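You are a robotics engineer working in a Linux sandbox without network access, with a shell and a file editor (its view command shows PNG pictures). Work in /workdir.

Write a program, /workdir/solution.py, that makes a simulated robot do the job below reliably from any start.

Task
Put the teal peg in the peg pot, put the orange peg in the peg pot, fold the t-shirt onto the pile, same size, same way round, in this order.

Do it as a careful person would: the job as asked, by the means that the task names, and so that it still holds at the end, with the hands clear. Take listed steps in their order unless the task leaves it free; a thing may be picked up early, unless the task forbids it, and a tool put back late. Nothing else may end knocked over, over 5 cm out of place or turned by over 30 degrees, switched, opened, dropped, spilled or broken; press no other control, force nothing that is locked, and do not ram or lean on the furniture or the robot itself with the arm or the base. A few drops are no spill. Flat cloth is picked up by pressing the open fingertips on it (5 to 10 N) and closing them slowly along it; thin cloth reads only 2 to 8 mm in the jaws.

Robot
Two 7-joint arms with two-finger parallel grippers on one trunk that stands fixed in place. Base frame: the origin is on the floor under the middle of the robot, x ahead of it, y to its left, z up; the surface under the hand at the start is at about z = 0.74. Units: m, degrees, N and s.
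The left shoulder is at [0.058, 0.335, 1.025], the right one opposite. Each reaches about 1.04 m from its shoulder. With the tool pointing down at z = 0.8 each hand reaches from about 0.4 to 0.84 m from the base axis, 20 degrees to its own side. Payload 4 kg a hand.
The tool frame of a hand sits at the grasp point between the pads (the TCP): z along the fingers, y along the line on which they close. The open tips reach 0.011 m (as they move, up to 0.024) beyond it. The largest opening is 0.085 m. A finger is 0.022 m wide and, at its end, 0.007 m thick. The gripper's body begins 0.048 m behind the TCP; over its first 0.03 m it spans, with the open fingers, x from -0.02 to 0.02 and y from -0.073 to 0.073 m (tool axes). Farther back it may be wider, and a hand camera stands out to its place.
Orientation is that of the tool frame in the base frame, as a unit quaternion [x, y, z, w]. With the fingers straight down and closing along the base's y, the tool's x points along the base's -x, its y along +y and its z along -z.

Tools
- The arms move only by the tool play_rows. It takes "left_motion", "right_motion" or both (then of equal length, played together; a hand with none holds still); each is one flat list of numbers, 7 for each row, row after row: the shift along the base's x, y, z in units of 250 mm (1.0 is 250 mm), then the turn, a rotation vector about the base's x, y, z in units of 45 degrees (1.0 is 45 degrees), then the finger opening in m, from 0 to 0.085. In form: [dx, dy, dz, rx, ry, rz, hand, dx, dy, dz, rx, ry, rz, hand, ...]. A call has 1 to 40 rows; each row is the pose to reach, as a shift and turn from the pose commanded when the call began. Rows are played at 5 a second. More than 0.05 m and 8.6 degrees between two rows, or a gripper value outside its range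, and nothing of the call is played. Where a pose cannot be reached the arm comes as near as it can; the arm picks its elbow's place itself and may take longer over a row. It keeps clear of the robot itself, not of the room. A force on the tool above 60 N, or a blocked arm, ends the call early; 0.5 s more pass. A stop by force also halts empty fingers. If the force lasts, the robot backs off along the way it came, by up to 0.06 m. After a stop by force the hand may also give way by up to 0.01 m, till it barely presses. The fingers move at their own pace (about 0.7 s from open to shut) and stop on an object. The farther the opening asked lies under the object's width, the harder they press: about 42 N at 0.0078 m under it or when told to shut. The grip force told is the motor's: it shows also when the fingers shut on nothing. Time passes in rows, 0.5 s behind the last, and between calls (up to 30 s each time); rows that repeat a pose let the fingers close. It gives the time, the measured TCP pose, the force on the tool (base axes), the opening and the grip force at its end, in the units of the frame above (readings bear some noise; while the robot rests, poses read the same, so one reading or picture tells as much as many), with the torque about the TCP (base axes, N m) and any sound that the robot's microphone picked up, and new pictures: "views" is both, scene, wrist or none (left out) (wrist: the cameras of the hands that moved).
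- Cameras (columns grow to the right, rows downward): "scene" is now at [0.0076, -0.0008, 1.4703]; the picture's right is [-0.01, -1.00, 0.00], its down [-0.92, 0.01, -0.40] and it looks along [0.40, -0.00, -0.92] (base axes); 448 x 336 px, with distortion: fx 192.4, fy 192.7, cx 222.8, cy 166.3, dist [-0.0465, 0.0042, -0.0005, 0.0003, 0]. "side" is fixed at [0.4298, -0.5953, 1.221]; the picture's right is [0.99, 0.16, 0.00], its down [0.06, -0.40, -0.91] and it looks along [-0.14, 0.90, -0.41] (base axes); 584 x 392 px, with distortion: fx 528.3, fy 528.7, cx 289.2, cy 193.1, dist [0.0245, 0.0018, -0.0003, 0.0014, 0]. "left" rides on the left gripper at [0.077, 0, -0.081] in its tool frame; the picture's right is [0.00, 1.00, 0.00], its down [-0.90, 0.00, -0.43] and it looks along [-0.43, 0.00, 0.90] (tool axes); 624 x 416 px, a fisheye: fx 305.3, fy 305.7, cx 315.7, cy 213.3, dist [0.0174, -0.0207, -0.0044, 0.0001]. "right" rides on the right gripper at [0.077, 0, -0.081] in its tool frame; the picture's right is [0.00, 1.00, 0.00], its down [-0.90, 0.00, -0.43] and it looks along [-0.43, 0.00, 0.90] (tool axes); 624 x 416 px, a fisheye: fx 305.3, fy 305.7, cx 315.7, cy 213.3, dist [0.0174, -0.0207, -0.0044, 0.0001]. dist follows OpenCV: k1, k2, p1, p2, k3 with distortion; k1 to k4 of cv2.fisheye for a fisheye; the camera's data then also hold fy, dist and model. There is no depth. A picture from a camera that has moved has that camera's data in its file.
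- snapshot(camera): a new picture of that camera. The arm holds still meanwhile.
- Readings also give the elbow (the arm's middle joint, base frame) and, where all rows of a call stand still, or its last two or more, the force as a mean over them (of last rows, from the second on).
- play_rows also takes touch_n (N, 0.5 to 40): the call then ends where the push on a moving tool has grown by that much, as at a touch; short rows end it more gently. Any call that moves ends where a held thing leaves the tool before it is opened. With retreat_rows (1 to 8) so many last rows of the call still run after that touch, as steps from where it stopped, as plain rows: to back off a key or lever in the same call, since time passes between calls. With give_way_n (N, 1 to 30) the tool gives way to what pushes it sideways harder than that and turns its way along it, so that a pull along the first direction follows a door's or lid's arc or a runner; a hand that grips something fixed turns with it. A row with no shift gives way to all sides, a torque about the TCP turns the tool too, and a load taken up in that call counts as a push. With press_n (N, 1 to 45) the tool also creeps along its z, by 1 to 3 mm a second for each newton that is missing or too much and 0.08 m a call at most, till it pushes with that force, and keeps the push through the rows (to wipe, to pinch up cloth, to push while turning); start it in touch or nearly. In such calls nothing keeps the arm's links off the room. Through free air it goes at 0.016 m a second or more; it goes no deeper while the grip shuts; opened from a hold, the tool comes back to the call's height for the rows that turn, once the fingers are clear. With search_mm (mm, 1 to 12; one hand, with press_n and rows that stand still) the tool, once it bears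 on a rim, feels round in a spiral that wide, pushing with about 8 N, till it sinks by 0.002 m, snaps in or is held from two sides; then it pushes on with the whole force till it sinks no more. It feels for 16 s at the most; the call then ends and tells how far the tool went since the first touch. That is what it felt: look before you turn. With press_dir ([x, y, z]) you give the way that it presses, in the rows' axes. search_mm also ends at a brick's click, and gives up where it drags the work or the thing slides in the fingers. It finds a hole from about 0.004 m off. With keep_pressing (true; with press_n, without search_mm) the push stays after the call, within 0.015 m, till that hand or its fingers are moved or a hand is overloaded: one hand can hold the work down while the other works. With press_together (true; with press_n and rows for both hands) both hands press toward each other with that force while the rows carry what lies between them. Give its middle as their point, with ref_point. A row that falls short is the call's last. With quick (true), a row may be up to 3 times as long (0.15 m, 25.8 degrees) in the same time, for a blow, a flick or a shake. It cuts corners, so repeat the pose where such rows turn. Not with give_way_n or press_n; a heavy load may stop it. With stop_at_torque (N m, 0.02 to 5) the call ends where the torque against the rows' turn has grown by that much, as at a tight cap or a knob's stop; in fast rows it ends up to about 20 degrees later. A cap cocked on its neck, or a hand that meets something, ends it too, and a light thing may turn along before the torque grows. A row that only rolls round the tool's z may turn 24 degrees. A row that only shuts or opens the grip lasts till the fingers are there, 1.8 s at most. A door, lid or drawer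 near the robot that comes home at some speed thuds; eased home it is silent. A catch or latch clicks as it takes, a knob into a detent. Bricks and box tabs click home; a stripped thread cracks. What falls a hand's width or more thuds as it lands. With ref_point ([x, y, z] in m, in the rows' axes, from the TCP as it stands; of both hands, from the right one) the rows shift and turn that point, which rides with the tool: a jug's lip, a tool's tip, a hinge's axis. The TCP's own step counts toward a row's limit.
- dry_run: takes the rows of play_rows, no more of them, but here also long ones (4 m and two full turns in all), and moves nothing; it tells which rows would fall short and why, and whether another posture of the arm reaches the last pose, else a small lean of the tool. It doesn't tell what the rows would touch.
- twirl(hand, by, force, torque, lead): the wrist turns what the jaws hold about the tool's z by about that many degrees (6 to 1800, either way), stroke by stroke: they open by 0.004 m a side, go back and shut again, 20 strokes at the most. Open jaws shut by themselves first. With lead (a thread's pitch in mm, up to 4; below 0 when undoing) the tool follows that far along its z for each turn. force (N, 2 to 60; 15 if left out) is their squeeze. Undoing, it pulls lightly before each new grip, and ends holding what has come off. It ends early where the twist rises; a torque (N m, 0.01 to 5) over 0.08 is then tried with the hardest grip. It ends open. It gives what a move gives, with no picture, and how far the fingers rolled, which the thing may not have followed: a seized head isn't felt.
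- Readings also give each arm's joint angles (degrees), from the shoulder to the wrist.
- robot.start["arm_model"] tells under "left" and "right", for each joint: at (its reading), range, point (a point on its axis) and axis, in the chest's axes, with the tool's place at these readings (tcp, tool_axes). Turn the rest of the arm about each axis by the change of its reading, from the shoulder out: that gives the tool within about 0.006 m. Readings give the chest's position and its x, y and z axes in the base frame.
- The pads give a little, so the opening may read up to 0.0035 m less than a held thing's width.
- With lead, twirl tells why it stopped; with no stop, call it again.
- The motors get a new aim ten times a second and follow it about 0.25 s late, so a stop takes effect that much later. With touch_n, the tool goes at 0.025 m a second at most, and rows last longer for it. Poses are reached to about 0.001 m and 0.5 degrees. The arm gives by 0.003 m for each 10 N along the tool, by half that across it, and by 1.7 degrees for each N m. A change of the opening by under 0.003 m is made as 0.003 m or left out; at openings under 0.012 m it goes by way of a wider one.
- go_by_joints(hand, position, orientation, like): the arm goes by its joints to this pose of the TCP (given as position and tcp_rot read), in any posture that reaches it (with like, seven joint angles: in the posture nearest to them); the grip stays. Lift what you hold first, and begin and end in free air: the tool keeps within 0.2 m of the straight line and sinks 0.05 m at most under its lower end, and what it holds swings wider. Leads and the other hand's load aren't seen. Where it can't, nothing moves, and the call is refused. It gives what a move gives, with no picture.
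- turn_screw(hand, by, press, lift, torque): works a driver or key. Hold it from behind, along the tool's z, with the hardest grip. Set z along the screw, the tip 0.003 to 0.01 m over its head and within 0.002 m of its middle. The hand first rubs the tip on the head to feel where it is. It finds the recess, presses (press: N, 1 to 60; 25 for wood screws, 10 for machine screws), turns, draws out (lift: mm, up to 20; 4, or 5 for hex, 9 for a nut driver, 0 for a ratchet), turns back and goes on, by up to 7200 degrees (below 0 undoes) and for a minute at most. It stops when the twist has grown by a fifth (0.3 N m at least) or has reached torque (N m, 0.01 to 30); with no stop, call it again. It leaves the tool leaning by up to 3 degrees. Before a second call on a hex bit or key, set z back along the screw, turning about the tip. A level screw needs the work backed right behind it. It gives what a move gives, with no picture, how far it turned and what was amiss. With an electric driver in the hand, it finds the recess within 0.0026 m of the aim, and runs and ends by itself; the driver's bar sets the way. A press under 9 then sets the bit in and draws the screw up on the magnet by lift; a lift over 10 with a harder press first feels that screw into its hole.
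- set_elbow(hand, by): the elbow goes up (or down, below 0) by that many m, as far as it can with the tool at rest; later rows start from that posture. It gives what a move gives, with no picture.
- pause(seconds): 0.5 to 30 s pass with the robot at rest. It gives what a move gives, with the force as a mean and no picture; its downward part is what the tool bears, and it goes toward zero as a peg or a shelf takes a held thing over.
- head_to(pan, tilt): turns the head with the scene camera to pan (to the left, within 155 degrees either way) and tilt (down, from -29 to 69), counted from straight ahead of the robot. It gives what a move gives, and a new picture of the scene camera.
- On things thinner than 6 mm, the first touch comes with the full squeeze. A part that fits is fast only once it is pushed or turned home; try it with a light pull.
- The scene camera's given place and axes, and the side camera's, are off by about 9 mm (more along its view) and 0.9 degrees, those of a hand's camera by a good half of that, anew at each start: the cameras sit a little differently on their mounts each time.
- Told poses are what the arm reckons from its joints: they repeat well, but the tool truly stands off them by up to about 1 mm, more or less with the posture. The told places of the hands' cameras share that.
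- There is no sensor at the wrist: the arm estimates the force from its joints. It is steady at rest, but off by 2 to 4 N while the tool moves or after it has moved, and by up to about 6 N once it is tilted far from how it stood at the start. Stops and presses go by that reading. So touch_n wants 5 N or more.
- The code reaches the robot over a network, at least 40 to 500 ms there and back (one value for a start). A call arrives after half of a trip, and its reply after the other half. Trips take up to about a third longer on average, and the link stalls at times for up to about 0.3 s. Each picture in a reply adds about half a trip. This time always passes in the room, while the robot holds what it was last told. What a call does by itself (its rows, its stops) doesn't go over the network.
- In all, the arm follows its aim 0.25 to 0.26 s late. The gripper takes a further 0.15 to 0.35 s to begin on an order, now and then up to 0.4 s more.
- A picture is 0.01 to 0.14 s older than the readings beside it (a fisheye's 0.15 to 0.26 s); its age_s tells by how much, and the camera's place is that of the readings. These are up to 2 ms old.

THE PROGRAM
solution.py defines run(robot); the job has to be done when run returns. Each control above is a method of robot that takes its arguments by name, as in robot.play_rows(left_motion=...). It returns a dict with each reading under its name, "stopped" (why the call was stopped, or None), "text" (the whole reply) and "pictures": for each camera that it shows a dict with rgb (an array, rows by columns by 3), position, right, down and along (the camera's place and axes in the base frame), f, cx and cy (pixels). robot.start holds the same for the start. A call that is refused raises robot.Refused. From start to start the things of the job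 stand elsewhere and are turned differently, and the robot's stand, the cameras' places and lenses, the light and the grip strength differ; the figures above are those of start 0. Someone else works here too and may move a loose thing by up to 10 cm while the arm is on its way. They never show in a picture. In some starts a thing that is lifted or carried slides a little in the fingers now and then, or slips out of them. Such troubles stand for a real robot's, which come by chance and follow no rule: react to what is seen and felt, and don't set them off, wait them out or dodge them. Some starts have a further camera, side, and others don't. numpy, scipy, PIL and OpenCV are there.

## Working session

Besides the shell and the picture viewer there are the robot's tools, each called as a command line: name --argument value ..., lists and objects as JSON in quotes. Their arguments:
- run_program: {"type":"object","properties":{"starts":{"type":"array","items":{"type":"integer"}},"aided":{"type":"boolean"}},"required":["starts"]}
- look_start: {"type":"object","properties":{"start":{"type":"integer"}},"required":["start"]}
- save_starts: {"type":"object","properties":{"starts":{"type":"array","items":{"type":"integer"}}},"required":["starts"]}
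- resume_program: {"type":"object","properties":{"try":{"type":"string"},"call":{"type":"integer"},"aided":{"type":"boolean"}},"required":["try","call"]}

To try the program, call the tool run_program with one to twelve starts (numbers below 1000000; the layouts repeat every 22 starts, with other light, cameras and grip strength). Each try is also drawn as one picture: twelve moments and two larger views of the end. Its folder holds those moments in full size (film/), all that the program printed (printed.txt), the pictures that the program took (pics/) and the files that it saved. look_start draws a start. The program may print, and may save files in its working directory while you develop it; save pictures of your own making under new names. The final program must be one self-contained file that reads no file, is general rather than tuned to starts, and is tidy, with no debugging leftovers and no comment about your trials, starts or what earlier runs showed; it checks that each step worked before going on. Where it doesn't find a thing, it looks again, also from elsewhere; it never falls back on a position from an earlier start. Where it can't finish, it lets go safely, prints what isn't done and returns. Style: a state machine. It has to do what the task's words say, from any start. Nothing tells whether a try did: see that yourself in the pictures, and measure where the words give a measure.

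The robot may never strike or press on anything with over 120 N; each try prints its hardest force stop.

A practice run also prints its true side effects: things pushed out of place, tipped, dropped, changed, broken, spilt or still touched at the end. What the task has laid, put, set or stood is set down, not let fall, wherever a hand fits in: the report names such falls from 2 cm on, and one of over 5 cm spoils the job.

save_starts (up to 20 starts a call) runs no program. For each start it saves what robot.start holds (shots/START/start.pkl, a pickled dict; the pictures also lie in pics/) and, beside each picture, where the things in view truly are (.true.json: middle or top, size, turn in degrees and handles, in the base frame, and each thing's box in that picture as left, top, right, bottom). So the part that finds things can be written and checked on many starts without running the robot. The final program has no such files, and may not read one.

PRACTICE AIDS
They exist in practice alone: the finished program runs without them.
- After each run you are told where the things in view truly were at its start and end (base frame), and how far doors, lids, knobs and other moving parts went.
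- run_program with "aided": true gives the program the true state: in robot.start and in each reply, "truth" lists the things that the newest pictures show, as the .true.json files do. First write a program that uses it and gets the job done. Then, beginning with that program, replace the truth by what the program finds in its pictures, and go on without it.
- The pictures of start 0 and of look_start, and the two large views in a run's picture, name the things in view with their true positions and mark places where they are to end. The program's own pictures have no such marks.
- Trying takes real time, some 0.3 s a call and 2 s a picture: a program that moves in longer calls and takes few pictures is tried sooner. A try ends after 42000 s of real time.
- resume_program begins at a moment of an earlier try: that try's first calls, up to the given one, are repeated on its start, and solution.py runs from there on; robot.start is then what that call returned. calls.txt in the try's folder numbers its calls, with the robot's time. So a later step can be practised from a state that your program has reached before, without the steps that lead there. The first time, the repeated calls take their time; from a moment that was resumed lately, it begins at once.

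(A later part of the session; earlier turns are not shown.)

View /workdir/tmp/a.png

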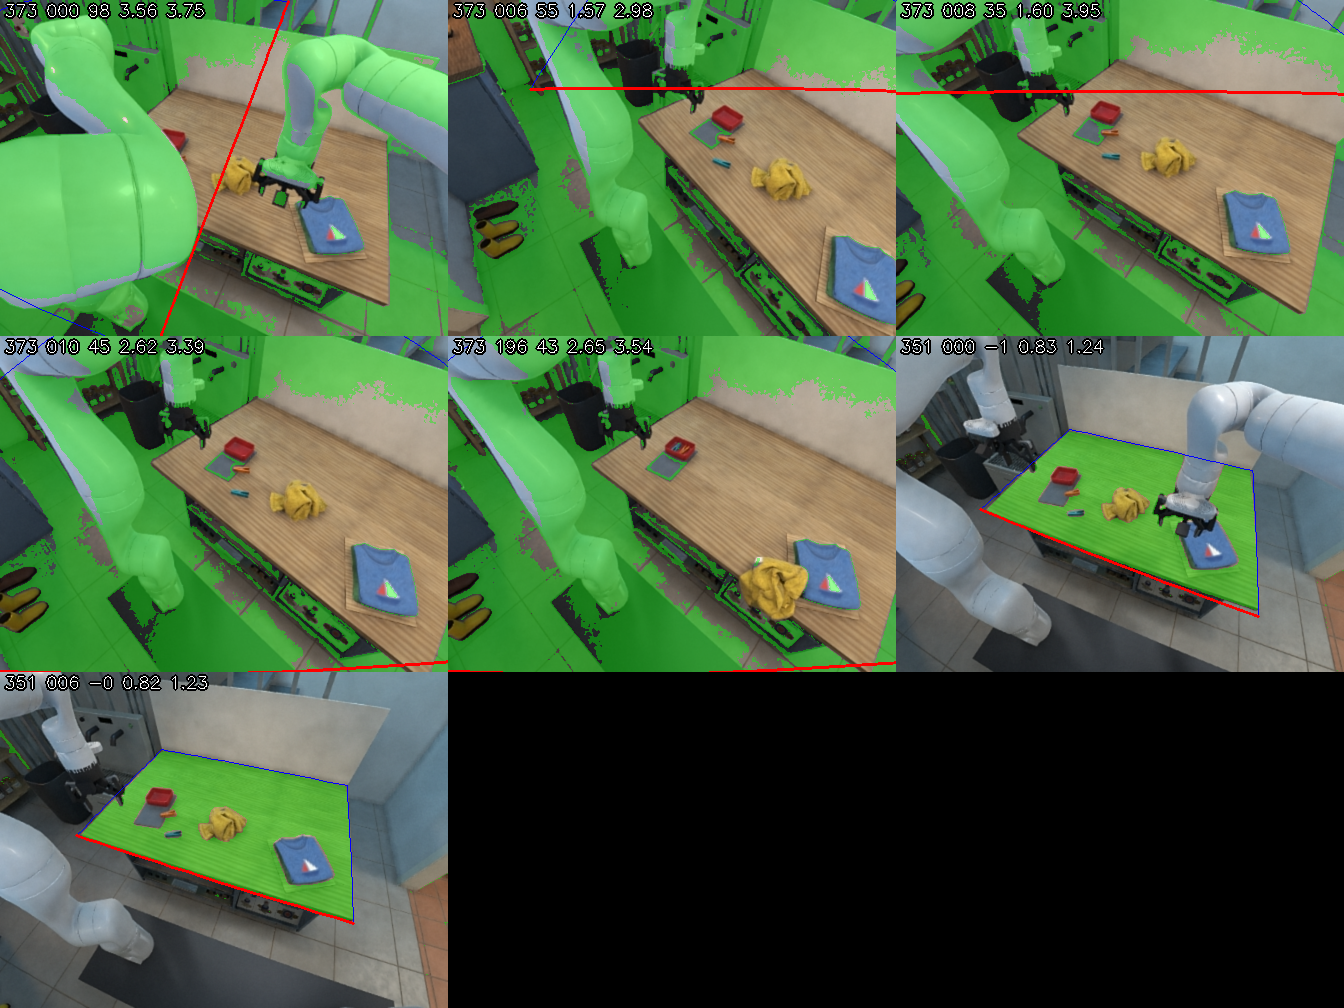

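```bash
cd /workdir; wc -l src/*.py; cat src/00_head.py src/10_motion.py
```

```text
   24 src/00_head.py
  260 src/10_motion.py
  220 src/20_vision.py
  189 src/30_things.py
  179 src/40_scene.py
  187 src/50_handling.py
  148 src/55_folding.py
  113 src/57_stacking.py
  191 src/60_job.py
 1511 total
"""Puts the teal and the orange peg into the peg pot, then folds the t-shirt onto the pile.

The job is a state machine (see Job). Each state looks, acts, checks what came of it and
names the state to go on with. Lengths are in m and angles in degrees, in the base frame.
"""
import math
from collections import Counter
from contextlib import suppress
from dataclasses import dataclass, replace
from functools import cached_property, partial
from itertools import product

import cv2
import numpy as np
from scipy import ndimage, stats
from scipy.spatial.transform import Rotation as Rot


class Stuck(Exception):
    """The job can't go on; the text tells why."""


class Slipped(Exception):
    """A hand missed the cloth or lost it."""


# ---------------------------------------------------------------- motion

HANDS = ("left", "right")
SIDE = {"left": 1.0, "right": -1.0}
OTHER = {"left": "right", "right": "left"}
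UPPER_ARM, FOREARM, HAND_LENGTH = 0.4207, 0.3144, 0.3095
WRIST_REACH, WRIST_ROLL = 0.712, 135
FINGER_WIDTH, FINGER_THICKNESS = 0.022, 0.007
OPEN = 0.085
UP = np.array([0.0, 0.0, 1.0])
UPRIGHT = np.zeros(2)


def unit(degrees):
    return np.array([math.cos(math.radians(degrees)), math.sin(math.radians(degrees))])


def heading(v):
    return math.degrees(math.atan2(v[1], v[0]))


def wrap(angle, period=360.0):
    return (angle + period / 2) % period - period / 2


def at(xy, z):
    return np.array([xy[0], xy[1], z], float)


def both(make):
    return {hand: make(hand) for hand in HANDS}


def tip_reach(opening):
    """How far the fingertips stand out beyond the TCP; the fingers swing on links."""
    return math.sqrt(0.0575 ** 2 - (opening / 2 - 0.0055) ** 2) - 0.033


TIPS = UP * tip_reach(0.0)


@dataclass(frozen=True, eq=False)
class Pose:
    """A tool pose. The fingers point down, then lean by |lean| degrees toward `lean`.

    yaw turns the tool about the vertical: the camera sits toward yaw + 180 degrees
    and the jaws close along yaw + 90 degrees. It is not wrapped, as the wrist isn't endless.
    """
    pos: np.ndarray
    yaw: float
    lean: np.ndarray
    grip: float

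    @classmethod
    def bringing(cls, carried, point, yaw, lean, grip):
        """The pose that brings `carried`, a point of the tool frame, to `point`."""
        pose = cls(np.array(point, float), yaw, np.array(lean, float), grip)
        return pose.moved(-pose.rot.apply(carried))

    @property
    def rot(self):
        tilt = Rot.from_rotvec([self.lean[1], -self.lean[0], 0.0], degrees=True)
        return tilt * Rot.from_euler("z", self.yaw, degrees=True) * Rot.from_quat([0, 1, 0, 0])

    @property
    def fingers(self):
        return self.rot.apply(UP)

    @property
    def tips(self):
        return self.pos + self.rot.apply(TIPS)

    def but(self, **changes):
        return replace(self, **changes)

    def moved(self, shift):
        return replace(self, pos=self.pos + shift)

    def toward(self, other, t):
        return Pose(self.pos + (other.pos - self.pos) * t, self.yaw + (other.yaw - self.yaw) * t,
                    self.lean + (other.lean - self.lean) * t, self.grip + (other.grip - self.grip) * t)


class Arms:
    """Moves the hands through poses and keeps track of what they were told."""

    REST = np.array([0.35, 0.52, 1.06])
    REST_JOINTS = [-32.0, 6.0, 0.0, 98.0, 0.0, 76.0, 0.0]

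    def __init__(self, robot):
        self.robot = robot
        self.reading = robot.start
        chest = np.array(robot.start["chest position"])
        self.shoulder = both(lambda hand: chest + robot.start["arm_model"][hand]["point"][1])
        self.pose = both(self.guessed)
        self.pose = both(self.measured)

    def joints(self, hand):
        return self.reading[hand + "_joint angles"]

    def width(self, hand):
        return self.reading[hand + "_gripper_width"]

    def push(self, hand):
        """How hard the hand bears down."""
        return self.reading[hand + "_wrist_force"][2]

    def is_shut(self, hand):
        return self.pose[hand].grip == 0

    def guessed(self, hand):
        """A first pose, whose yaw tells by the wrist's joint which way round the wrist is wound."""
        pos = np.array(self.reading[hand + "_position"])
        return Pose(pos, self.easy_yaw(hand, pos) - SIDE[hand] * self.joints(hand)[6], UPRIGHT, OPEN)

    def measured(self, hand):
        rot = Rot.from_quat(self.reading[hand + "_tcp_rot"])
        fingers = rot.apply(UP)
        lean = unit(heading(fingers)) * math.degrees(math.acos(np.clip(-fingers[2], -1, 1)))
        upright = Rot.from_rotvec([-lean[1], lean[0], 0.0], degrees=True) * rot
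        told = self.pose[hand]
        yaw = told.yaw + wrap(heading(upright.apply([-1, 0, 0])) - told.yaw)
        return Pose(np.array(self.reading[hand + "_position"]), yaw, lean, told.grip)

    def nearest(self, point):
        return min(HANDS, key=lambda hand: np.linalg.norm(point[:2] - self.shoulder[hand][:2]))

    def bearing(self, hand, point):
        return heading(np.asarray(point)[:2] - self.shoulder[hand][:2])

    def easy_yaw(self, hand, point):
        """The yaw that has the wrist in the middle of its roll."""
        return 180 + self.bearing(hand, point)

    def yaw_closing(self, hand, point, closing, like=None):
        """A yaw within the wrist's roll whose jaws close along that heading, as near to `like` as can be."""
        easy = self.easy_yaw(hand, point)
        nearest = easy + wrap(closing - 90 - easy, 180)
        yaws = [yaw for yaw in (nearest, nearest - 180, nearest + 180) if abs(yaw - easy) <= WRIST_ROLL]
        return min(yaws, key=lambda yaw: abs(yaw - (easy if like is None else like)))

    def reaches(self, hand, pose):
        """Whether the wrist is within the arm's span and need not bend past its stop."""
        wrist = pose.pos - HAND_LENGTH * pose.fingers - self.shoulder[hand]
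        span = np.linalg.norm(wrist)
        if not 0.28 < span <= WRIST_REACH:
            return False
        crook = math.acos((FOREARM ** 2 + span ** 2 - UPPER_ARM ** 2) / (2 * FOREARM * span))
        slope = math.asin(wrist[2] / span) - crook
        forearm = at(unit(heading(wrist)) * math.cos(slope), math.sin(slope))
        return forearm @ pose.fingers > math.cos(math.radians(100))

    def reaching(self, hand, point, yaw, grip, lean=UPRIGHT, carried=TIPS):
        """The pose with the fingertips at point, leaning along the arm as far as the reach asks."""
        out, easy = unit(self.bearing(hand, point)), self.easy_yaw(hand, point)
        yaw = np.clip(yaw, easy - WRIST_ROLL, easy + WRIST_ROLL)
        for extra in sorted(range(-30, 80, 2), key=abs):
            pose = Pose.bringing(carried, point, yaw, lean + out * extra, grip)
            if self.reaches(hand, pose):
                return pose
        raise Stuck(f"the {hand} hand can't reach {np.round(point, 2)}")

    def raised(self, height, poses):
        """These poses, that much higher."""
        return {hand: self.reaching(hand, pose.tips + UP * height, pose.yaw, pose.grip, pose.lean)
                for hand, pose in poses.items()}

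    def rising(self, hands, level):
        """The way straight up from where these hands are, toward that level."""
        return {hand: self.raised(np.clip(level - self.pose[hand].pos[2], 0, 0.12), {hand: self.pose[hand]})[hand]
                for hand in hands}

    def standing(self, hand, point, yaw, opening, lean=UPRIGHT):
        """The pose with both open fingertips on the level of point.

        It leans across the jaws only, and turns from yaw where the reach asks for more than that.
        """
        slack = self.easy_yaw(hand, point) - yaw
        for turn in range(0, WRIST_ROLL + 1, 5):
            turned = yaw + np.clip(slack, -turn, turn)
            for tilt in sorted(range(-46 - turn // 4, 35, 2), key=lambda tilt: abs(tilt - lean @ unit(turned))):
                corner = UP * FINGER_WIDTH / 2 * abs(math.sin(math.radians(tilt)))
                pose = Pose.bringing(UP * tip_reach(opening), point + corner, turned, unit(turned) * tilt, opening)
                if self.reaches(hand, pose):
                    return pose
        raise Stuck(f"the {hand} hand can't reach {np.round(point, 2)}")

    def resting(self, hand):
        pos = self.REST * [1, SIDE[hand], 1]
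        return Pose(pos, self.easy_yaw(hand, pos), UPRIGHT, 0.0 if self.is_shut(hand) else OPEN)

    def rest(self, *hands):
        """Draws hands up and aside, and brings their arms into the posture with the elbow up."""
        for hand in hands:
            if self.wound_up(hand) and self.pose[hand].pos[2] > 0.95:
                self.unwind(hand)
        self.move(self.rising(hands, 1.0), {hand: self.resting(hand) for hand in hands})
        for hand in hands:
            if self.wound_up(hand):
                self.unwind(hand)

    def make_way_for(self, hand):
        if np.linalg.norm(self.pose[OTHER[hand]].pos - self.resting(OTHER[hand]).pos) > 0.02:
            self.rest(OTHER[hand])

    def wound_up(self, hand):
        """Whether the upper arm or the wrist has rolled far from its middle."""
        return abs(self.joints(hand)[2]) > 45 or abs(self.joints(hand)[6]) > 125

    def unwind(self, hand):
        pose = self.resting(hand)
        try:
            self.reading = self.robot.go_by_joints(hand=hand, position=pose.pos.tolist(),
                                                   orientation=pose.rot.as_quat().tolist(), like=self.REST_JOINTS)
        except self.robot.Refused:
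            return
        self.pose[hand] = pose.but(grip=self.pose[hand].grip)
        self.pose[hand] = self.measured(hand)

    def move(self, *stations, step=0.045, views=None, **options):
        """Goes through stations ({hand: Pose}, optionally with "step") and tells whether it got to the last."""
        hands = [hand for hand in HANDS if any(hand in station for station in stations)]
        now = {hand: self.pose[hand] for hand in hands}
        path = []
        for station in stations:
            goal = {hand: station.get(hand, now[hand]) for hand in hands}
            count = max(self.rows_between(now[hand], goal[hand], station.get("step", step)) for hand in hands)
            path += [{hand: now[hand].toward(goal[hand], k / count) for hand in hands} for k in range(1, count + 1)]
            now = goal
        for first in range(0, len(path), 40):
            if views and first + 40 >= len(path):
                options["views"] = views
            if not self.play(path[first:first + 40], dict(options)):
                return False
        return True

    @staticmethod
    def rows_between(a, b, step):
        turn = math.hypot(np.linalg.norm(b.lean - a.lean), b.yaw - a.yaw) + np.linalg.norm(b.lean - a.lean) * 0.4
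        return max(1, math.ceil(np.linalg.norm(b.pos - a.pos) / step), math.ceil(turn / 8.2))

    def play(self, path, options):
        for hand in path[0]:
            origin, rows = self.pose[hand], []
            back = origin.rot.inv()
            for station in path:
                pose = station[hand]
                rows += [*((pose.pos - origin.pos) / 0.25), *((pose.rot * back).as_rotvec(degrees=True) / 45),
                         min(max(pose.grip, 0.0), OPEN)]
            options[hand + "_motion"] = [round(float(value), 6) for value in rows]
        self.reading = self.robot.play_rows(**options)
        self.pose.update(path[-1])
        arrived = not self.reading["stopped"] and "out of reach" not in self.reading["text"] and all(
            np.linalg.norm(pose.pos - self.reading[hand + "_position"]) < 0.015 for hand, pose in path[-1].items())
        if not arrived:
            for hand in path[-1]:
                self.pose[hand] = self.measured(hand)
        return arrived
```

```bash
cd /workdir; cat src/20_vision.py src/40_scene.py
```

```text
# ---------------------------------------------------------------- pictures

TABLE = 0.74

# Colours by log(red / green) and log(blue / green), both counted from the table's wood.
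COLOURS = {
    "wood": lambda r, b: (abs(r) < 0.075) & (abs(b) < 0.09),
    "yellow": lambda r, b: (b < -0.24) & (r > -0.2) & (r < 0.06 - 0.2 * b),
    "orange": lambda r, b: (b < -0.14) & (r > 0.08 - 0.25 * b) & (r < 0.32 - 0.6 * b),
    "red": lambda r, b: (r > 0.3) & (b > 0.1),
    "teal": lambda r, b: (r < -0.5) & (b > 0.12) & (b < 0.2 - 0.25 * r),
    "blue": lambda r, b: (r < -0.3) & (b > 0.42) & (r > -0.9),
    "slate": lambda r, b: (abs(r + 0.27) < 0.08) & (abs(b - 0.36) < 0.07),
}


@dataclass(frozen=True, eq=False)
class Frame:
    """Level axes: `ahead` points along the angle and `left` a quarter turn further."""
    origin: np.ndarray
    angle: float

    @property
    def ahead(self):
        return unit(self.angle)

    @property
    def left(self):
        return unit(self.angle + 90)

    def point(self, ahead, left):
        return self.origin + np.multiply.outer(ahead, self.ahead) + np.multiply.outer(left, self.left)

    def local(self, points):
        return (np.asarray(points) - self.origin) @ np.array([self.ahead, self.left]).T


@dataclass(frozen=True, eq=False)
class Box:
    """A level rectangle, whose length lies along its frame."""
    frame: Frame
    length: float
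    width: float

    @property
    def centre(self):
        return self.frame.origin

    def distance(self, points):
        """How far points lie outside it; below zero for those inside."""
        beyond = abs(self.frame.local(points)) - [self.length / 2, self.width / 2]
        return np.linalg.norm(np.maximum(beyond, 0), axis=-1) + np.minimum(beyond.max(axis=-1), 0)


class Outline:
    """The closed border of a patch in the base frame, as evenly spaced points."""
    SPACING = 0.001

    def __init__(self, points, hidden):
        ring = np.vstack([points, points[:1]])
        way = np.concatenate([[0], np.cumsum(np.linalg.norm(np.diff(ring, axis=0), axis=1))])
        steps = np.linspace(0, way[-1], max(8, int(way[-1] / self.SPACING)), endpoint=False)
        self.points = np.stack([np.interp(steps, way, ring[:, k]) for k in (0, 1)], -1)
        self.hidden = np.interp(steps, way[:-1], hidden) > 0.5
        self.polygon = self.points.astype(np.float32)
        moments = cv2.moments(self.polygon * 1000)
        self.area = moments["m00"] / 1e6
        self.centre = np.array([moments["m10"], moments["m01"]]) / max(moments["m00"], 1e-9) / 1000

    def holds(self, point):
        return cv2.pointPolygonTest(self.polygon, (float(point[0]), float(point[1])), False) > 0

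    def box(self, angle):
        """The box around it that lies along angle."""
        frame = Frame(self.centre, angle)
        local = frame.local(self.points)
        low, high = local.min(axis=0), local.max(axis=0)
        return Box(Frame(frame.point(*(low + high) / 2), angle), *(high - low))

    def tightest_box(self):
        angle = cv2.minAreaRect(self.polygon)[2]
        return max(self.box(angle), self.box(angle + 90), key=lambda box: box.length)

    def long_axis(self):
        moments = cv2.moments(cv2.convexHull(self.polygon * 1000))
        return math.degrees(math.atan2(2 * moments["mu11"], moments["mu20"] - moments["mu02"])) / 2


class Photo:
    """A picture and its camera.

    wood is about the tint in which this camera shows the table. offset corrects the
    camera's place, in the picture's axes. From the row that shows the point
    `fingertips` downward, a hand's picture counts as hidden.
    """

    def __init__(self, picture, wood=np.zeros(2), offset=np.zeros(3), fingertips=None):
        self.data = picture
        self.axes = np.array([picture["right"], picture["down"], picture["along"]], float)
        self.position = np.array(picture["position"]) + offset @ self.axes
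        self.rgb = cv2.GaussianBlur(picture["rgb"].astype(np.float32), (0, 0), 0.7)
        logs = np.log(self.rgb + 4)
        self.raw_tint = logs[..., [0, 2]] - logs[..., [1]]
        self.bright = self.rgb[..., 1] > 70
        for spread in (0.08, 0.06, 0.05):
            near = (np.linalg.norm(self.raw_tint - wood, axis=-1) < spread) & self.bright
            if near.sum() > 500:
                wood = np.median(self.raw_tint[near], axis=0)
        self.tint = np.moveaxis(self.raw_tint - wood, -1, 0)
        self.lit = self.rgb.max(axis=-1) > 40
        rows, columns = np.indices(self.lit.shape)
        self.clear = np.ones_like(self.lit)
        if fingertips is not None:
            self.clear = ((np.hypot(columns - picture["cx"], rows - picture["cy"]) < 1.03 * picture["f"])
                          & (rows < self.project(fingertips)[1] - 5))

    def project(self, points):
        """The pixels at which points of the base frame show."""
        x, y, z = np.moveaxis((np.asarray(points, float) - self.position) @ self.axes.T, -1, 0)
        k = self.data["dist"]
        if self.data["model"] == "fisheye":
            radius = np.hypot(x, y) + 1e-12
            angle = np.minimum(np.arctan2(radius, z), 1.5)
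            scale = angle * np.polyval([*k[::-1], 1], angle ** 2) / radius
            u, v = x * scale, y * scale
        else:
            x, y = x / np.maximum(z, 1e-3), y / np.maximum(z, 1e-3)
            square = np.minimum(x * x + y * y, 4.0)
            scale = np.polyval([k[4], k[1], k[0], 1], square)
            u = x * scale + 2 * k[2] * x * y + k[3] * (square + 2 * x * x)
            v = y * scale + 2 * k[3] * x * y + k[2] * (square + 2 * y * y)
        return np.stack([self.data["f"] * u + self.data["cx"], self.data["fy"] * v + self.data["cy"]], -1)

    def ground(self, pixels, height):
        """Where the lines of sight through pixels meet the level plane at that height."""
        data = self.data
        lens = np.array([[data["f"], 0, data["cx"]], [0, data["fy"], data["cy"]], [0, 0, 1]], float)
        undistort = cv2.fisheye.undistortPoints if data["model"] == "fisheye" else cv2.undistortPoints
        flat = undistort(np.asarray(pixels, float).reshape(-1, 1, 2), lens, np.array(data["dist"], float))[:, 0]
        rays = np.column_stack([np.clip(flat, -10, 10), np.ones(len(flat))]) @ self.axes
        return self.position[:2] + rays[:, :2] * ((height - self.position[2]) / np.minimum(rays[:, 2:], -0.2))

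    def mask(self, *colours):
        return self.lit & np.any([COLOURS[colour](*self.tint) for colour in colours], axis=0)

    def outlines(self, colour, height, join=3, trim=1):
        """The patches of a colour, laid on the level plane at that height; the largest first."""
        mask = cv2.morphologyEx((self.mask(colour) & self.clear).astype(np.uint8), cv2.MORPH_CLOSE, disc(join))
        mask = cv2.morphologyEx(mask, cv2.MORPH_OPEN, disc(trim))
        return trace(mask, self.clear, lambda pixels: self.ground(pixels, height))

    def sample(self, layer, points):
        pixels = self.project(points).astype(np.float32)
        return cv2.remap(layer.astype(np.float32), pixels[..., 0], pixels[..., 1], cv2.INTER_LINEAR)

    def shows(self, mask, points):
        return self.sample(mask, points) > 0.5

    def commonest_tint(self, points):
        tints = self.sample(self.raw_tint, points)[self.shows(self.bright, points)]
        alike = np.linalg.norm(tints[:, None] - tints[::5], axis=-1) < 0.04
        return np.median(tints[alike[:, alike.sum(axis=0).argmax()]], axis=0)


def level_grid(centre, half, count, height):
    """A square of points about centre; the rows run along x."""
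    steps = np.linspace(-half, half, count)
    x, y = np.meshgrid(centre[0] + steps, centre[1] + steps)
    return np.dstack([x, y, np.full_like(x, height)])


def trace(mask, clear, to_ground):
    """The outlines of a mask's patches; where they border on what isn't clear, they are hidden."""
    blind = cv2.dilate((~clear).astype(np.uint8), disc(5), borderType=cv2.BORDER_CONSTANT, borderValue=1)
    fine = cv2.resize(mask.astype(np.uint8) * 255, None, fx=3, fy=3, interpolation=cv2.INTER_LINEAR) > 100
    found = []
    for border in cv2.findContours(fine.astype(np.uint8), cv2.RETR_EXTERNAL, cv2.CHAIN_APPROX_NONE)[0]:
        if len(border) >= 16:
            columns, rows = border[:, 0].T
            cells = ndimage.gaussian_filter1d((border[:, 0] - 1) / 3, 2, axis=0, mode="wrap")
            found.append(Outline(to_ground(cells), blind[rows // 3, columns // 3]))
    return sorted(found, key=lambda outline: -outline.area)


def disc(size):
    return cv2.getStructuringElement(cv2.MORPH_ELLIPSE, (size, size))


def mount_offset(picture, pose, opening):
    """How far a hand's camera sits from its told place, judged by the fingertips that it shows.

    Also gives how clearly the faintest edge of the fingertips stands out from what lies behind.
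    """
    photo = Photo(picture)
    tip, front = tip_reach(opening), FINGER_WIDTH / 2
    edges = []
    for side in (1, -1):
        inner, outer = side * opening / 2, side * (opening / 2 + FINGER_THICKNESS)
        corners = np.array([[front, outer, tip - 0.008], [front, outer, tip], [front, inner, tip],
                            [-front, inner, tip], [-front, inner, tip - 0.015]])[::side]
        edges += [np.linspace(a, b, 8)[1:-1] for a, b in zip(corners, corners[1:])]
    points = pose.pos + pose.rot.apply(np.concatenate(edges)).reshape(len(edges), -1, 3)
    along = np.diff(photo.project(points[:, [0, -1]]), axis=1)
    outward = along[..., ::-1] * [-1, 1] / np.linalg.norm(along, axis=-1, keepdims=True)
    light = np.log(photo.rgb[..., 0] + 30)

    def contrast(offsets, gap):
        pixels = photo.project(points - (offsets @ photo.axes)[..., None, None, :])
        outside, inside = (ndimage.map_coordinates(light, np.moveaxis((pixels + s * outward)[..., ::-1], -1, 0),
                                                   order=1, mode="nearest") for s in (gap, -gap))
        return np.clip(outside - inside, -0.4, 0.6).mean(axis=-1)

    best = np.zeros(3)
    for span, count, gap in ((0.016, 33, 3.0), (0.002, 11, 2.0), (0.0006, 7, 1.2)):
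        steps = np.linspace(-span, span, count)
        offsets = best + np.stack(np.meshgrid(steps, steps, steps), -1).reshape(-1, 3)
        best = offsets[contrast(offsets, gap).mean(axis=-1).argmax()]
    return best, contrast(best, 3.0).min()


# ---------------------------------------------------------------- looking about

CAMERA = np.array([0.077, 0.0, -0.081])
CLEAR_SIGHT = np.array([-math.sin(math.radians(10)), 0.0, math.cos(math.radians(10))])


class Scene:
    """Looks for the things with the head and the hands, and keeps where they were last seen."""

    def __init__(self, robot, arms):
        self.robot, self.arms = robot, arms
        under_hands = (arms.pose["left"].pos + arms.pose["right"].pos)[:2] / 2
        table = level_grid(under_hands + 0.15 * unit(heading(under_hands)), 0.28, 45, TABLE)
        self.wood = {camera: Photo(robot.start["pictures"][camera]).commonest_tint(table)
                     for camera in ("scene", *HANDS)}
        self.offset = both(lambda hand: np.zeros(3))
        self.clarity = both(lambda hand: 0.15)
        self.table = self.pot = self.mat = self.pile = None
        self.roughly = {}
        self.photos = []

    def photo(self, hand):
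        """The hand's newest picture; its fingertips serve to correct the camera's place."""
        picture, pose = self.arms.reading["pictures"][hand], self.arms.measured(hand)
        opening = min(self.arms.width(hand), OPEN)
        if opening > 0.035 and self.clarity[hand] < 0.3:
            offset, clarity = mount_offset(picture, pose, opening)
            if clarity > self.clarity[hand]:
                self.offset[hand], self.clarity[hand] = offset, clarity
        fingertips = pose.pos + pose.rot.apply([FINGER_WIDTH / 2, 0, tip_reach(opening)])
        return Photo(picture, self.wood[hand], self.offset[hand], fingertips)

    def viewpoint(self, hand, point, distance, yaw=None, grip=OPEN):
        """The pose whose camera has point in the middle of what the fingers leave clear."""
        yaw = self.arms.easy_yaw(hand, point) if yaw is None else yaw
        return self.arms.reaching(hand, point, yaw, grip, carried=CAMERA + distance * CLEAR_SIGHT)

    def look(self, poses):
        """Rises to these poses and gives their pictures."""
        arms = self.arms
        if not arms.move(arms.rising(poses, 0.92), poses, poses, views="wrist") and not arms.reading["pictures"]:
            arms.move({hand: arms.pose[hand] for hand in poses}, views="wrist")
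        self.photos = [self.photo(hand) for hand in poses]
        return self.photos

    def head_photo(self, pan, tilt):
        return Photo(self.robot.head_to(pan=pan, tilt=tilt)["pictures"]["scene"], self.wood["scene"])

    def overview(self):
        """With the arms at rest, notes roughly where everything is."""
        self.arms.rest(*HANDS)
        self.table = self.table or find_table(Photo(self.robot.start["pictures"]["scene"], self.wood["scene"]))
        for pan in (heading(self.table.centre) if self.table else 0, 0, 40, -40):
            photo = self.head_photo(pan, 52)
            table = find_table(photo)
            if table:
                break
        else:
            raise Stuck("no table is in sight")
        self.table = table
        pile = spot(photo, "blue", PILE_SIDE, table, 0.01)
        beside = pile and pile.tightest_box()
        found = {"pile": pile, "pot": spot(photo, "red", POT_RIM, table, 0.004, beside),
                 "mat": find_mat(photo, table), "shirt": spot(photo, "yellow", TABLE + 0.02, table, 0.01),
                 "teal": spot(photo, "teal", PEG_MIDDLE, table, 0.0001, beside),
                 "orange": spot(photo, "orange", PEG_MIDDLE, table, 0.0001, beside)}
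        self.roughly.update({name: outline.centre for name, outline in found.items() if outline})

    def search(self, name, height, distance, find, hand=None, grip=OPEN):
        """Looks closely where a thing was last seen; failing that, with the head and by the other things."""
        for attempt in range(3):
            if attempt:
                self.overview()
            names = [name, "pot", "mat", "shirt"] if attempt or name not in self.roughly else [name]
            for place in [self.roughly[other] for other in dict.fromkeys(names) if other in self.roughly]:
                thing = self.close_in(hand or self.arms.nearest(place), name, at(place, height), distance, find, grip)
                if thing:
                    return thing
        raise Stuck(f"the {name} can't be found")

    def close_in(self, hand, name, point, distance, find, grip=OPEN):
        """Finds a thing about point, if need be from higher up, and measures it from straight above."""
        self.arms.make_way_for(hand)
        farther = 0.0
        for _ in range(4):
            photo, = self.look({hand: self.viewpoint(hand, point, distance + farther, grip=grip)})
            thing = find(photo)
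            if thing:
                self.roughly[name] = thing.centre
                if not farther and np.linalg.norm(thing.centre - point[:2]) < 0.3 * distance:
                    break
                point, farther = at(thing.centre, point[2]), 0.0
            elif farther:
                break
            else:
                farther = 0.14
        return thing

    def peg(self, colour, hand):
        return self.search(colour, PEG_MIDDLE, 0.24, lambda photo: find_peg(photo, colour, self.table), hand)

    def look_at_pot(self, hand=None, grip=OPEN):
        self.pot = self.search("pot", POT_RIM, 0.26, lambda photo: find_pot(photo, self.table, self.pile), hand, grip)

    def pegs_in_pot(self):
        """Where the pegs that are in the pot lie, by their colours."""
        self.look_at_pot()
        found = {colour: spot(self.photos[0], colour, POT_FLOOR + 0.008, self.pot, 0.0002) for colour in PEGS}
        return {colour: outline.centre for colour, outline in found.items() if outline}

    def look_at_mat(self):
        """The mat under the pot is no obstacle, but a step that spoils a pinch."""
        place = self.roughly.get("mat", self.pot.centre)
        self.mat = self.close_in(self.arms.nearest(place), "mat", at(place, MAT_TOP), 0.36,
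                                 lambda photo: find_mat(photo, self.table)) or self.pot

    def look_at_pile(self):
        self.pile = self.search("pile", PILE_TOP, 0.36, lambda photo: find_pile(photo, self.table))

    def heap(self):
        def find(photo):
            outline = find_shirt([photo], photo.ground([[photo.data["cx"], photo.data["cy"] * 0.6]], TABLE)[0], CLOTH)
            return outline if outline and not outline.hidden.any() else None
        return self.search("shirt", CLOTH, 0.36, find)

    def spread(self, frame, length):
        """The shirt that lies about `length` long in that frame; each hand looks at its own side of it."""
        for farther in (0.0, 0.06, 0.06):
            centre = frame.point(length / 2, 0)
            photos = self.look(both(lambda hand: self.viewpoint(
                hand, at(frame.point(length / 2, SIDE[hand] * 0.135), CLOTH), 0.36 + farther,
                frame.angle + 180 + 90 * SIDE[hand])))
            outline = find_shirt(photos, centre, CLOTH) or self.heap()
            self.roughly["shirt"] = outline.centre
            if not outline.hidden.any():
                break
            frame = Frame(frame.origin + outline.centre - centre, frame.angle)
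        return Spread(outline, frame)

    def print_shows(self, outline):
        """Whether the newest pictures show the print, which is on the shirt's front, within that outline."""
        return any(patch.area > 0.0001 and outline.holds(patch.centre)
                   for photo in self.photos for patch in photo.outlines("blue", CLOTH, trim=3))

    def on_pile(self):
        """The outline of the folded shirt, seen from above the pile."""
        hand = self.arms.nearest(self.pile.centre)
        self.arms.make_way_for(hand)
        photos = self.look({hand: self.viewpoint(hand, at(self.pile.centre, PILE_TOP), 0.38)})
        return find_shirt(photos, self.pile.centre, PILE_TOP + 0.012)

    def level(self, point):
        """The height of what cloth lies on at point."""
        for box, top in ((self.pile, PILE_TOP), (self.mat, MAT_TOP)):
            if box and box.distance(point) < 0:
                return top
        return TABLE

    def lane(self, room):
        """The frame, looking away from the robot, that best leaves room for discs (ahead, left, radius)."""
        room = np.array([(ahead, share * left, radius)
                         for ahead, left, radius in room for share in np.linspace(-1, 1, 6)])
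        ahead, left = np.meshgrid(np.arange(0.03, 0.3, 0.01) - self.table.length / 2, np.arange(-0.4, 0.4, 0.005))
        origins = self.table.frame.point(ahead.ravel(), left.ravel())
        lanes = []
        for turn in range(-15, 16, 3):
            angle = self.table.frame.angle + turn
            points = origins[:, None] + Frame(np.zeros(2), angle).point(room[:, 0], room[:, 1])
            gap = np.minimum(self.pot.distance(points), self.pile.distance(points) - PILE_BOARD) - room[:, 2]
            reach = np.max([np.linalg.norm(points - self.arms.shoulder[hand][:2], axis=-1) for hand in HANDS], axis=0)
            cost = (400 * np.maximum(0.03 - gap, 0).max(axis=1) ** 2
                    + 2.0 * np.maximum(0.02 - self.mat.distance(points), 0).max(axis=1)
                    + 10 * np.maximum(self.table.distance(points) + 0.02, 0).max(axis=1)
                    + 10 * np.maximum(NEAREST_WORK - origins[:, 0], 0)
                    + reach.max(axis=1) + 0.006 * abs(turn))
            lanes.append((cost.min(), Frame(origins[cost.argmin()], angle)))
        return min(lanes, key=lambda lane: lane[0])[1]
```

```bash
cd /workdir; cat src/30_things.py; cat dev/tables.py
```

```text
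# ---------------------------------------------------------------- the things on the table

PEGS = ("teal", "orange")
CLOTH = TABLE + 0.004
NEAREST_WORK = 0.31
PEG_LENGTH, PEG_WIDTH, PEG_MIDDLE = 0.076, 0.022, TABLE + 0.013
POT_FLOOR, POT_RIM = TABLE + 0.010, TABLE + 0.046
MAT_TOP = TABLE + 0.006
PILE_SIDE, PILE_TOP = TABLE + 0.042, TABLE + 0.051
PILE_BOARD = 0.02


def find_table(photo):
    """The table's top; its frame looks from the front edge to the back."""
    patches = photo.outlines("wood", TABLE, join=3, trim=7)
    if not patches or patches[0].area < 0.25:
        return None
    hull = cv2.convexHull(patches[0].polygon)[:, 0].astype(float)
    ring = cv2.approxPolyDP(hull.astype(np.float32), 0.012, True)[:, 0].astype(float)
    sides = [(a, b) for a, b in zip(ring, np.roll(ring, -1, axis=0))
             if unit(heading(b - a) + 90) @ a > 0]
    if not sides:
        return None
    a, b = max(sides, key=lambda side: np.linalg.norm(side[1] - side[0]))
    return patches[0].box(heading(b - a) + 90)


def patches_in(photo, colour, height, region, but=None, **shaping):
    """The patches of a colour whose middles lie in one box and well clear of another."""
    return [outline for outline in photo.outlines(colour, height, **shaping)
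            if region.distance(outline.centre) < 0 and (but is None or but.distance(outline.centre) > 0.03)]


def spot(photo, colour, height, region, least_area, but=None):
    patches = patches_in(photo, colour, height, region, but)
    return patches[0] if patches and patches[0].area > least_area else None


def find_peg(photo, colour, table):
    for outline in patches_in(photo, colour, PEG_MIDDLE, table, join=7, trim=2):
        box = outline.box(outline.long_axis())
        if not outline.hidden.any() and abs(box.length - PEG_LENGTH) < 0.016 and 0.012 < box.width < 0.04:
            return box
    return None


def find_pot(photo, table, pile):
    outline = spot(photo, "red", POT_RIM, table, 0.006, pile)
    return outline.tightest_box() if outline and not outline.hidden.any() else None


def find_mat(photo, table):
    patches = patches_in(photo, "slate", MAT_TOP, table, join=3, trim=5)
    return patches[0].tightest_box() if patches and patches[0].area > 0.004 else None


def find_pile(photo, table):
    """The pile's top shirt; its frame looks toward the collar, which lies away from the print."""
    outline = spot(photo, "blue", PILE_SIDE, table, 0.02)
    if outline is None or outline.hidden.any():
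        return None
    box = outline.tightest_box()
    prints = [patch for patch in photo.outlines("red", PILE_TOP) if box.distance(patch.centre) < -0.02]
    if not prints:
        return None
    turn = 180 if box.frame.local(prints[0].centre)[0] > 0 else 0
    return Box(Frame(box.centre, wrap(box.frame.angle + turn)), box.length, box.width)


def find_shirt(photos, centre, height):
    """The outline of the yellow cloth about centre, from pictures that may each show a part of it."""
    cell, half = 0.0015, 260
    points = level_grid(centre, half * cell, 2 * half + 1, height)
    clear = np.array([photo.shows(photo.clear, points) for photo in photos])
    yellow = np.array([photo.shows(photo.mask("yellow"), points) for photo in photos]) & clear
    mask = (yellow.any(axis=0) & (yellow | ~clear).all(axis=0)).astype(np.uint8)
    mask = cv2.morphologyEx(cv2.morphologyEx(mask, cv2.MORPH_CLOSE, disc(5)), cv2.MORPH_OPEN, disc(3))
    found = trace(mask, clear.any(axis=0), lambda cells: centre + (cells - half) * cell)
    return found[0] if found and found[0].area > 0.01 else None


def farthest_corners(outline, across):
    """Where to grip the two corners that lie farthest apart, best along `across`."""
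    hull = cv2.convexHull(outline.polygon, returnPoints=False)[:, 0]
    points = outline.points[hull]
    inward = ndimage.uniform_filter1d(outline.points, 81, axis=0, mode="wrap")[hull] - points
    sharpness = np.linalg.norm(inward, axis=1)
    spans = points[:, None] - points
    score = np.linalg.norm(spans, axis=-1) + 0.15 * spans @ across + 0.7 * (sharpness[:, None] + sharpness)
    pair = np.unravel_index(score.argmax(), score.shape)
    return {hand: beside_corner(outline, hull[index], inward[index]) for hand, index in zip(HANDS, pair)}


def beside_corner(outline, index, inward):
    """A frame on the straighter edge of a corner of the cloth, a little way from it, that looks into the cloth."""
    corner = outline.points[index]
    edges = [outline.points.take(index + way * np.arange(8, 80), axis=0, mode="wrap") for way in (1, -1)]
    edge = min(edges, key=lambda edge: np.linalg.svd(edge - edge.mean(axis=0), compute_uv=False)[1])[:50]
    line = Frame(edge.mean(axis=0), heading(edge[25:].mean(axis=0) - edge[:25].mean(axis=0)))
    return Frame(line.point(line.local(corner)[0] + 0.023, 0), line.angle + 90 * np.sign(line.left @ inward))


class Spread:
    """Cloth that lies spread out, measured in a frame that looks along it from its near end."""

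    def __init__(self, outline, frame):
        self.outline = outline
        self.frame = Frame(frame.point(frame.local(outline.points)[:, 0].min(), 0), frame.angle)
        self.local = self.frame.local(outline.points)
        self.length, self.span = np.ptp(self.local, axis=0)

    def extreme(self, way, ahead=(-1, 1), left=(-1, 1)):
        """The point (ahead, left) that lies farthest along `way` within those bounds."""
        inside = ((self.local >= [ahead[0], left[0]]) & (self.local <= [ahead[1], left[1]])).all(axis=1)
        return self.local[np.where(inside, self.local @ way, self.local @ way - 10).argmax()]

    def side(self, sign, ahead):
        """How far out the left (+1) or right (-1) edge lies at that distance from the near end."""
        return sign * self.extreme([0, sign], ahead=(ahead - 0.003, ahead + 0.003))[1]

    def end(self, sign, left):
        """Where the far (+1) or near (-1) end lies at that distance from the middle line."""
        return self.extreme([sign, 0], left=(left - 0.003, left + 0.003))[0]

    def centred(self, first, last):
        """Measured anew from the line midway between its sides, taken over that share of its length."""
        spread = self
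        for _ in range(2):
            ahead = np.linspace(first, last, 15) * spread.length
            middle = [(spread.side(1, a) - spread.side(-1, a)) / 2 for a in ahead]
            slope = np.clip(stats.siegelslopes(middle, ahead)[0], -0.15, 0.15)
            offset = np.median(middle - slope * ahead)
            frame = Frame(spread.frame.point(0, offset), spread.frame.angle + math.degrees(math.atan(slope)))
            spread = Spread(self.outline, frame)
        return spread

    @cached_property
    def collar(self):
        """How far to the left the collar lies, or None if its two corners don't stand out from the near end."""
        lefts = np.arange(-0.13, 0.13, 0.002)
        ends = [self.end(-1, left) for left in lefts]
        probes = np.array([-0.023, -0.004, 0, 0.004, 0.021])

        def standing_out(middle, half):
            corners = []
            for sign in (1, -1):
                inside, *corner, outside = np.interp(middle + sign * (half + probes), lefts, ends)
                corners.append((inside + outside) / 2 - min(corner))
            return (min(corners) + np.mean(corners)) / 2

        score, middle = max((standing_out(middle, half), middle)
                            for middle in np.arange(-0.04, 0.04, 0.001) for half in (0.045, 0.051, 0.057, 0.063))
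        return middle if score > 0.0063 else None

    @property
    def neck(self):
        return self.collar or 0.0

    def shoulders_out(self):
        """Whether both shoulders slope away from the neck no more than they are cut to."""
        return all(self.end(-1, self.neck + left) < 0.08 for left in (0.115, -0.115))

    def shoulder(self, sign, distance):
        """The frame that looks into the cloth from the left (+1) or right (-1) shoulder, that far from the neck."""
        neck = np.array([self.end(-1, self.neck), self.neck])
        spokes = self.local - neck
        spoke = spokes[(abs(np.linalg.norm(spokes, axis=1) - distance) + (sign * spokes[:, 1] < 0)).argmin()]
        return Frame(self.frame.point(*neck + spoke), self.frame.angle + heading(spoke) - sign * 83)

    def through_neck(self):
        """Measured anew from the line that runs from the collar through the middle of the body."""
        neck, belly = self.frame.point(0, self.neck), self.frame.point(0.8 * self.length, 0)
        return Spread(self.outline, Frame(neck, self.frame.angle + wrap(heading(belly - neck) - self.frame.angle)))

    def flank(self, sign, ahead, turn):
        """The frame on the left (+1) or right (-1) edge, that far from the near end and turned that far inward."""
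        return Frame(self.frame.point(ahead, sign * self.side(sign, ahead)), self.frame.angle - sign * turn)

    def edge(self, sign, through, skew=0):
        """The frame that looks in from the left (+1) or right (-1) edge, along a line through a point."""
        turned = Spread(self.outline, Frame(through, self.frame.angle + skew))
        ahead = turned.frame.local(through)[0]
        return Frame(turned.frame.point(ahead, sign * turned.side(sign, ahead)), turned.frame.angle - 90 * sign)

    def width(self, first, last):
        ahead = np.linspace(first, last, 15) * self.length
        return np.median([self.side(1, a) + self.side(-1, a) for a in ahead])
# table detection on the head pictures of runs
import sys,os; sys.path.insert(0,'/workdir/dev')
from ev import *
def head_photos(b,n):
    R=Run.__new__(Run); d=f'/workdir/runs/{b}_start{n}/pics/'
    u=np.mean([pose_of(pic(d+f'000_{h}.png')).pos for h in HANDS],0)[:2]; g=level_grid(u+.15*unit(heading(u)),.28,45,TABLE)
    fs=sorted(glob.glob(d+'*_scene.png')); w=Photo(pic(fs[0])).commonest_tint(g)
    return [(os.path.basename(f)[:3],Photo(pic(f),w)) for f in fs]
def draw(ph,t):
    im=np.ascontiguousarray(ph.data['rgb'][...,::-1]).copy(); m=ph.mask('wood'); im[m]=(im[m]*.6+np.array([0,100,0])).astype(np.uint8)
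    if t:
        c=np.array([[-1,-1],[-1,1],[1,1],[1,-1],[-1,-1]])*[t.length/2,t.width/2]; q=np.concatenate([np.linspace(a,b,20) for a,b in zip(c,c[1:])])
        px=ph.project(np.c_[t.frame.point(q[:,0],q[:,1]),np.full(len(q),TABLE)]).astype(np.int32); cv2.polylines(im,[px],False,(255,0,0),1); cv2.polylines(im,[px[:20]],False,(0,0,255),2)
    return im
if __name__=='__main__':
    ims=[];lab=[]
    for b,n in eval(sys.argv[1]):
        for k,ph in head_photos(b,n):
            t=find_table(ph); ims.append(draw(ph,t)); lab.append(f'{n} {k} '+(f'{t.frame.angle:.0f} {t.length:.2f} {t.width:.2f}' if t else '-'))
    cv2.imwrite('/workdir/tmp/a.png',mont(ims,3,lab))
```

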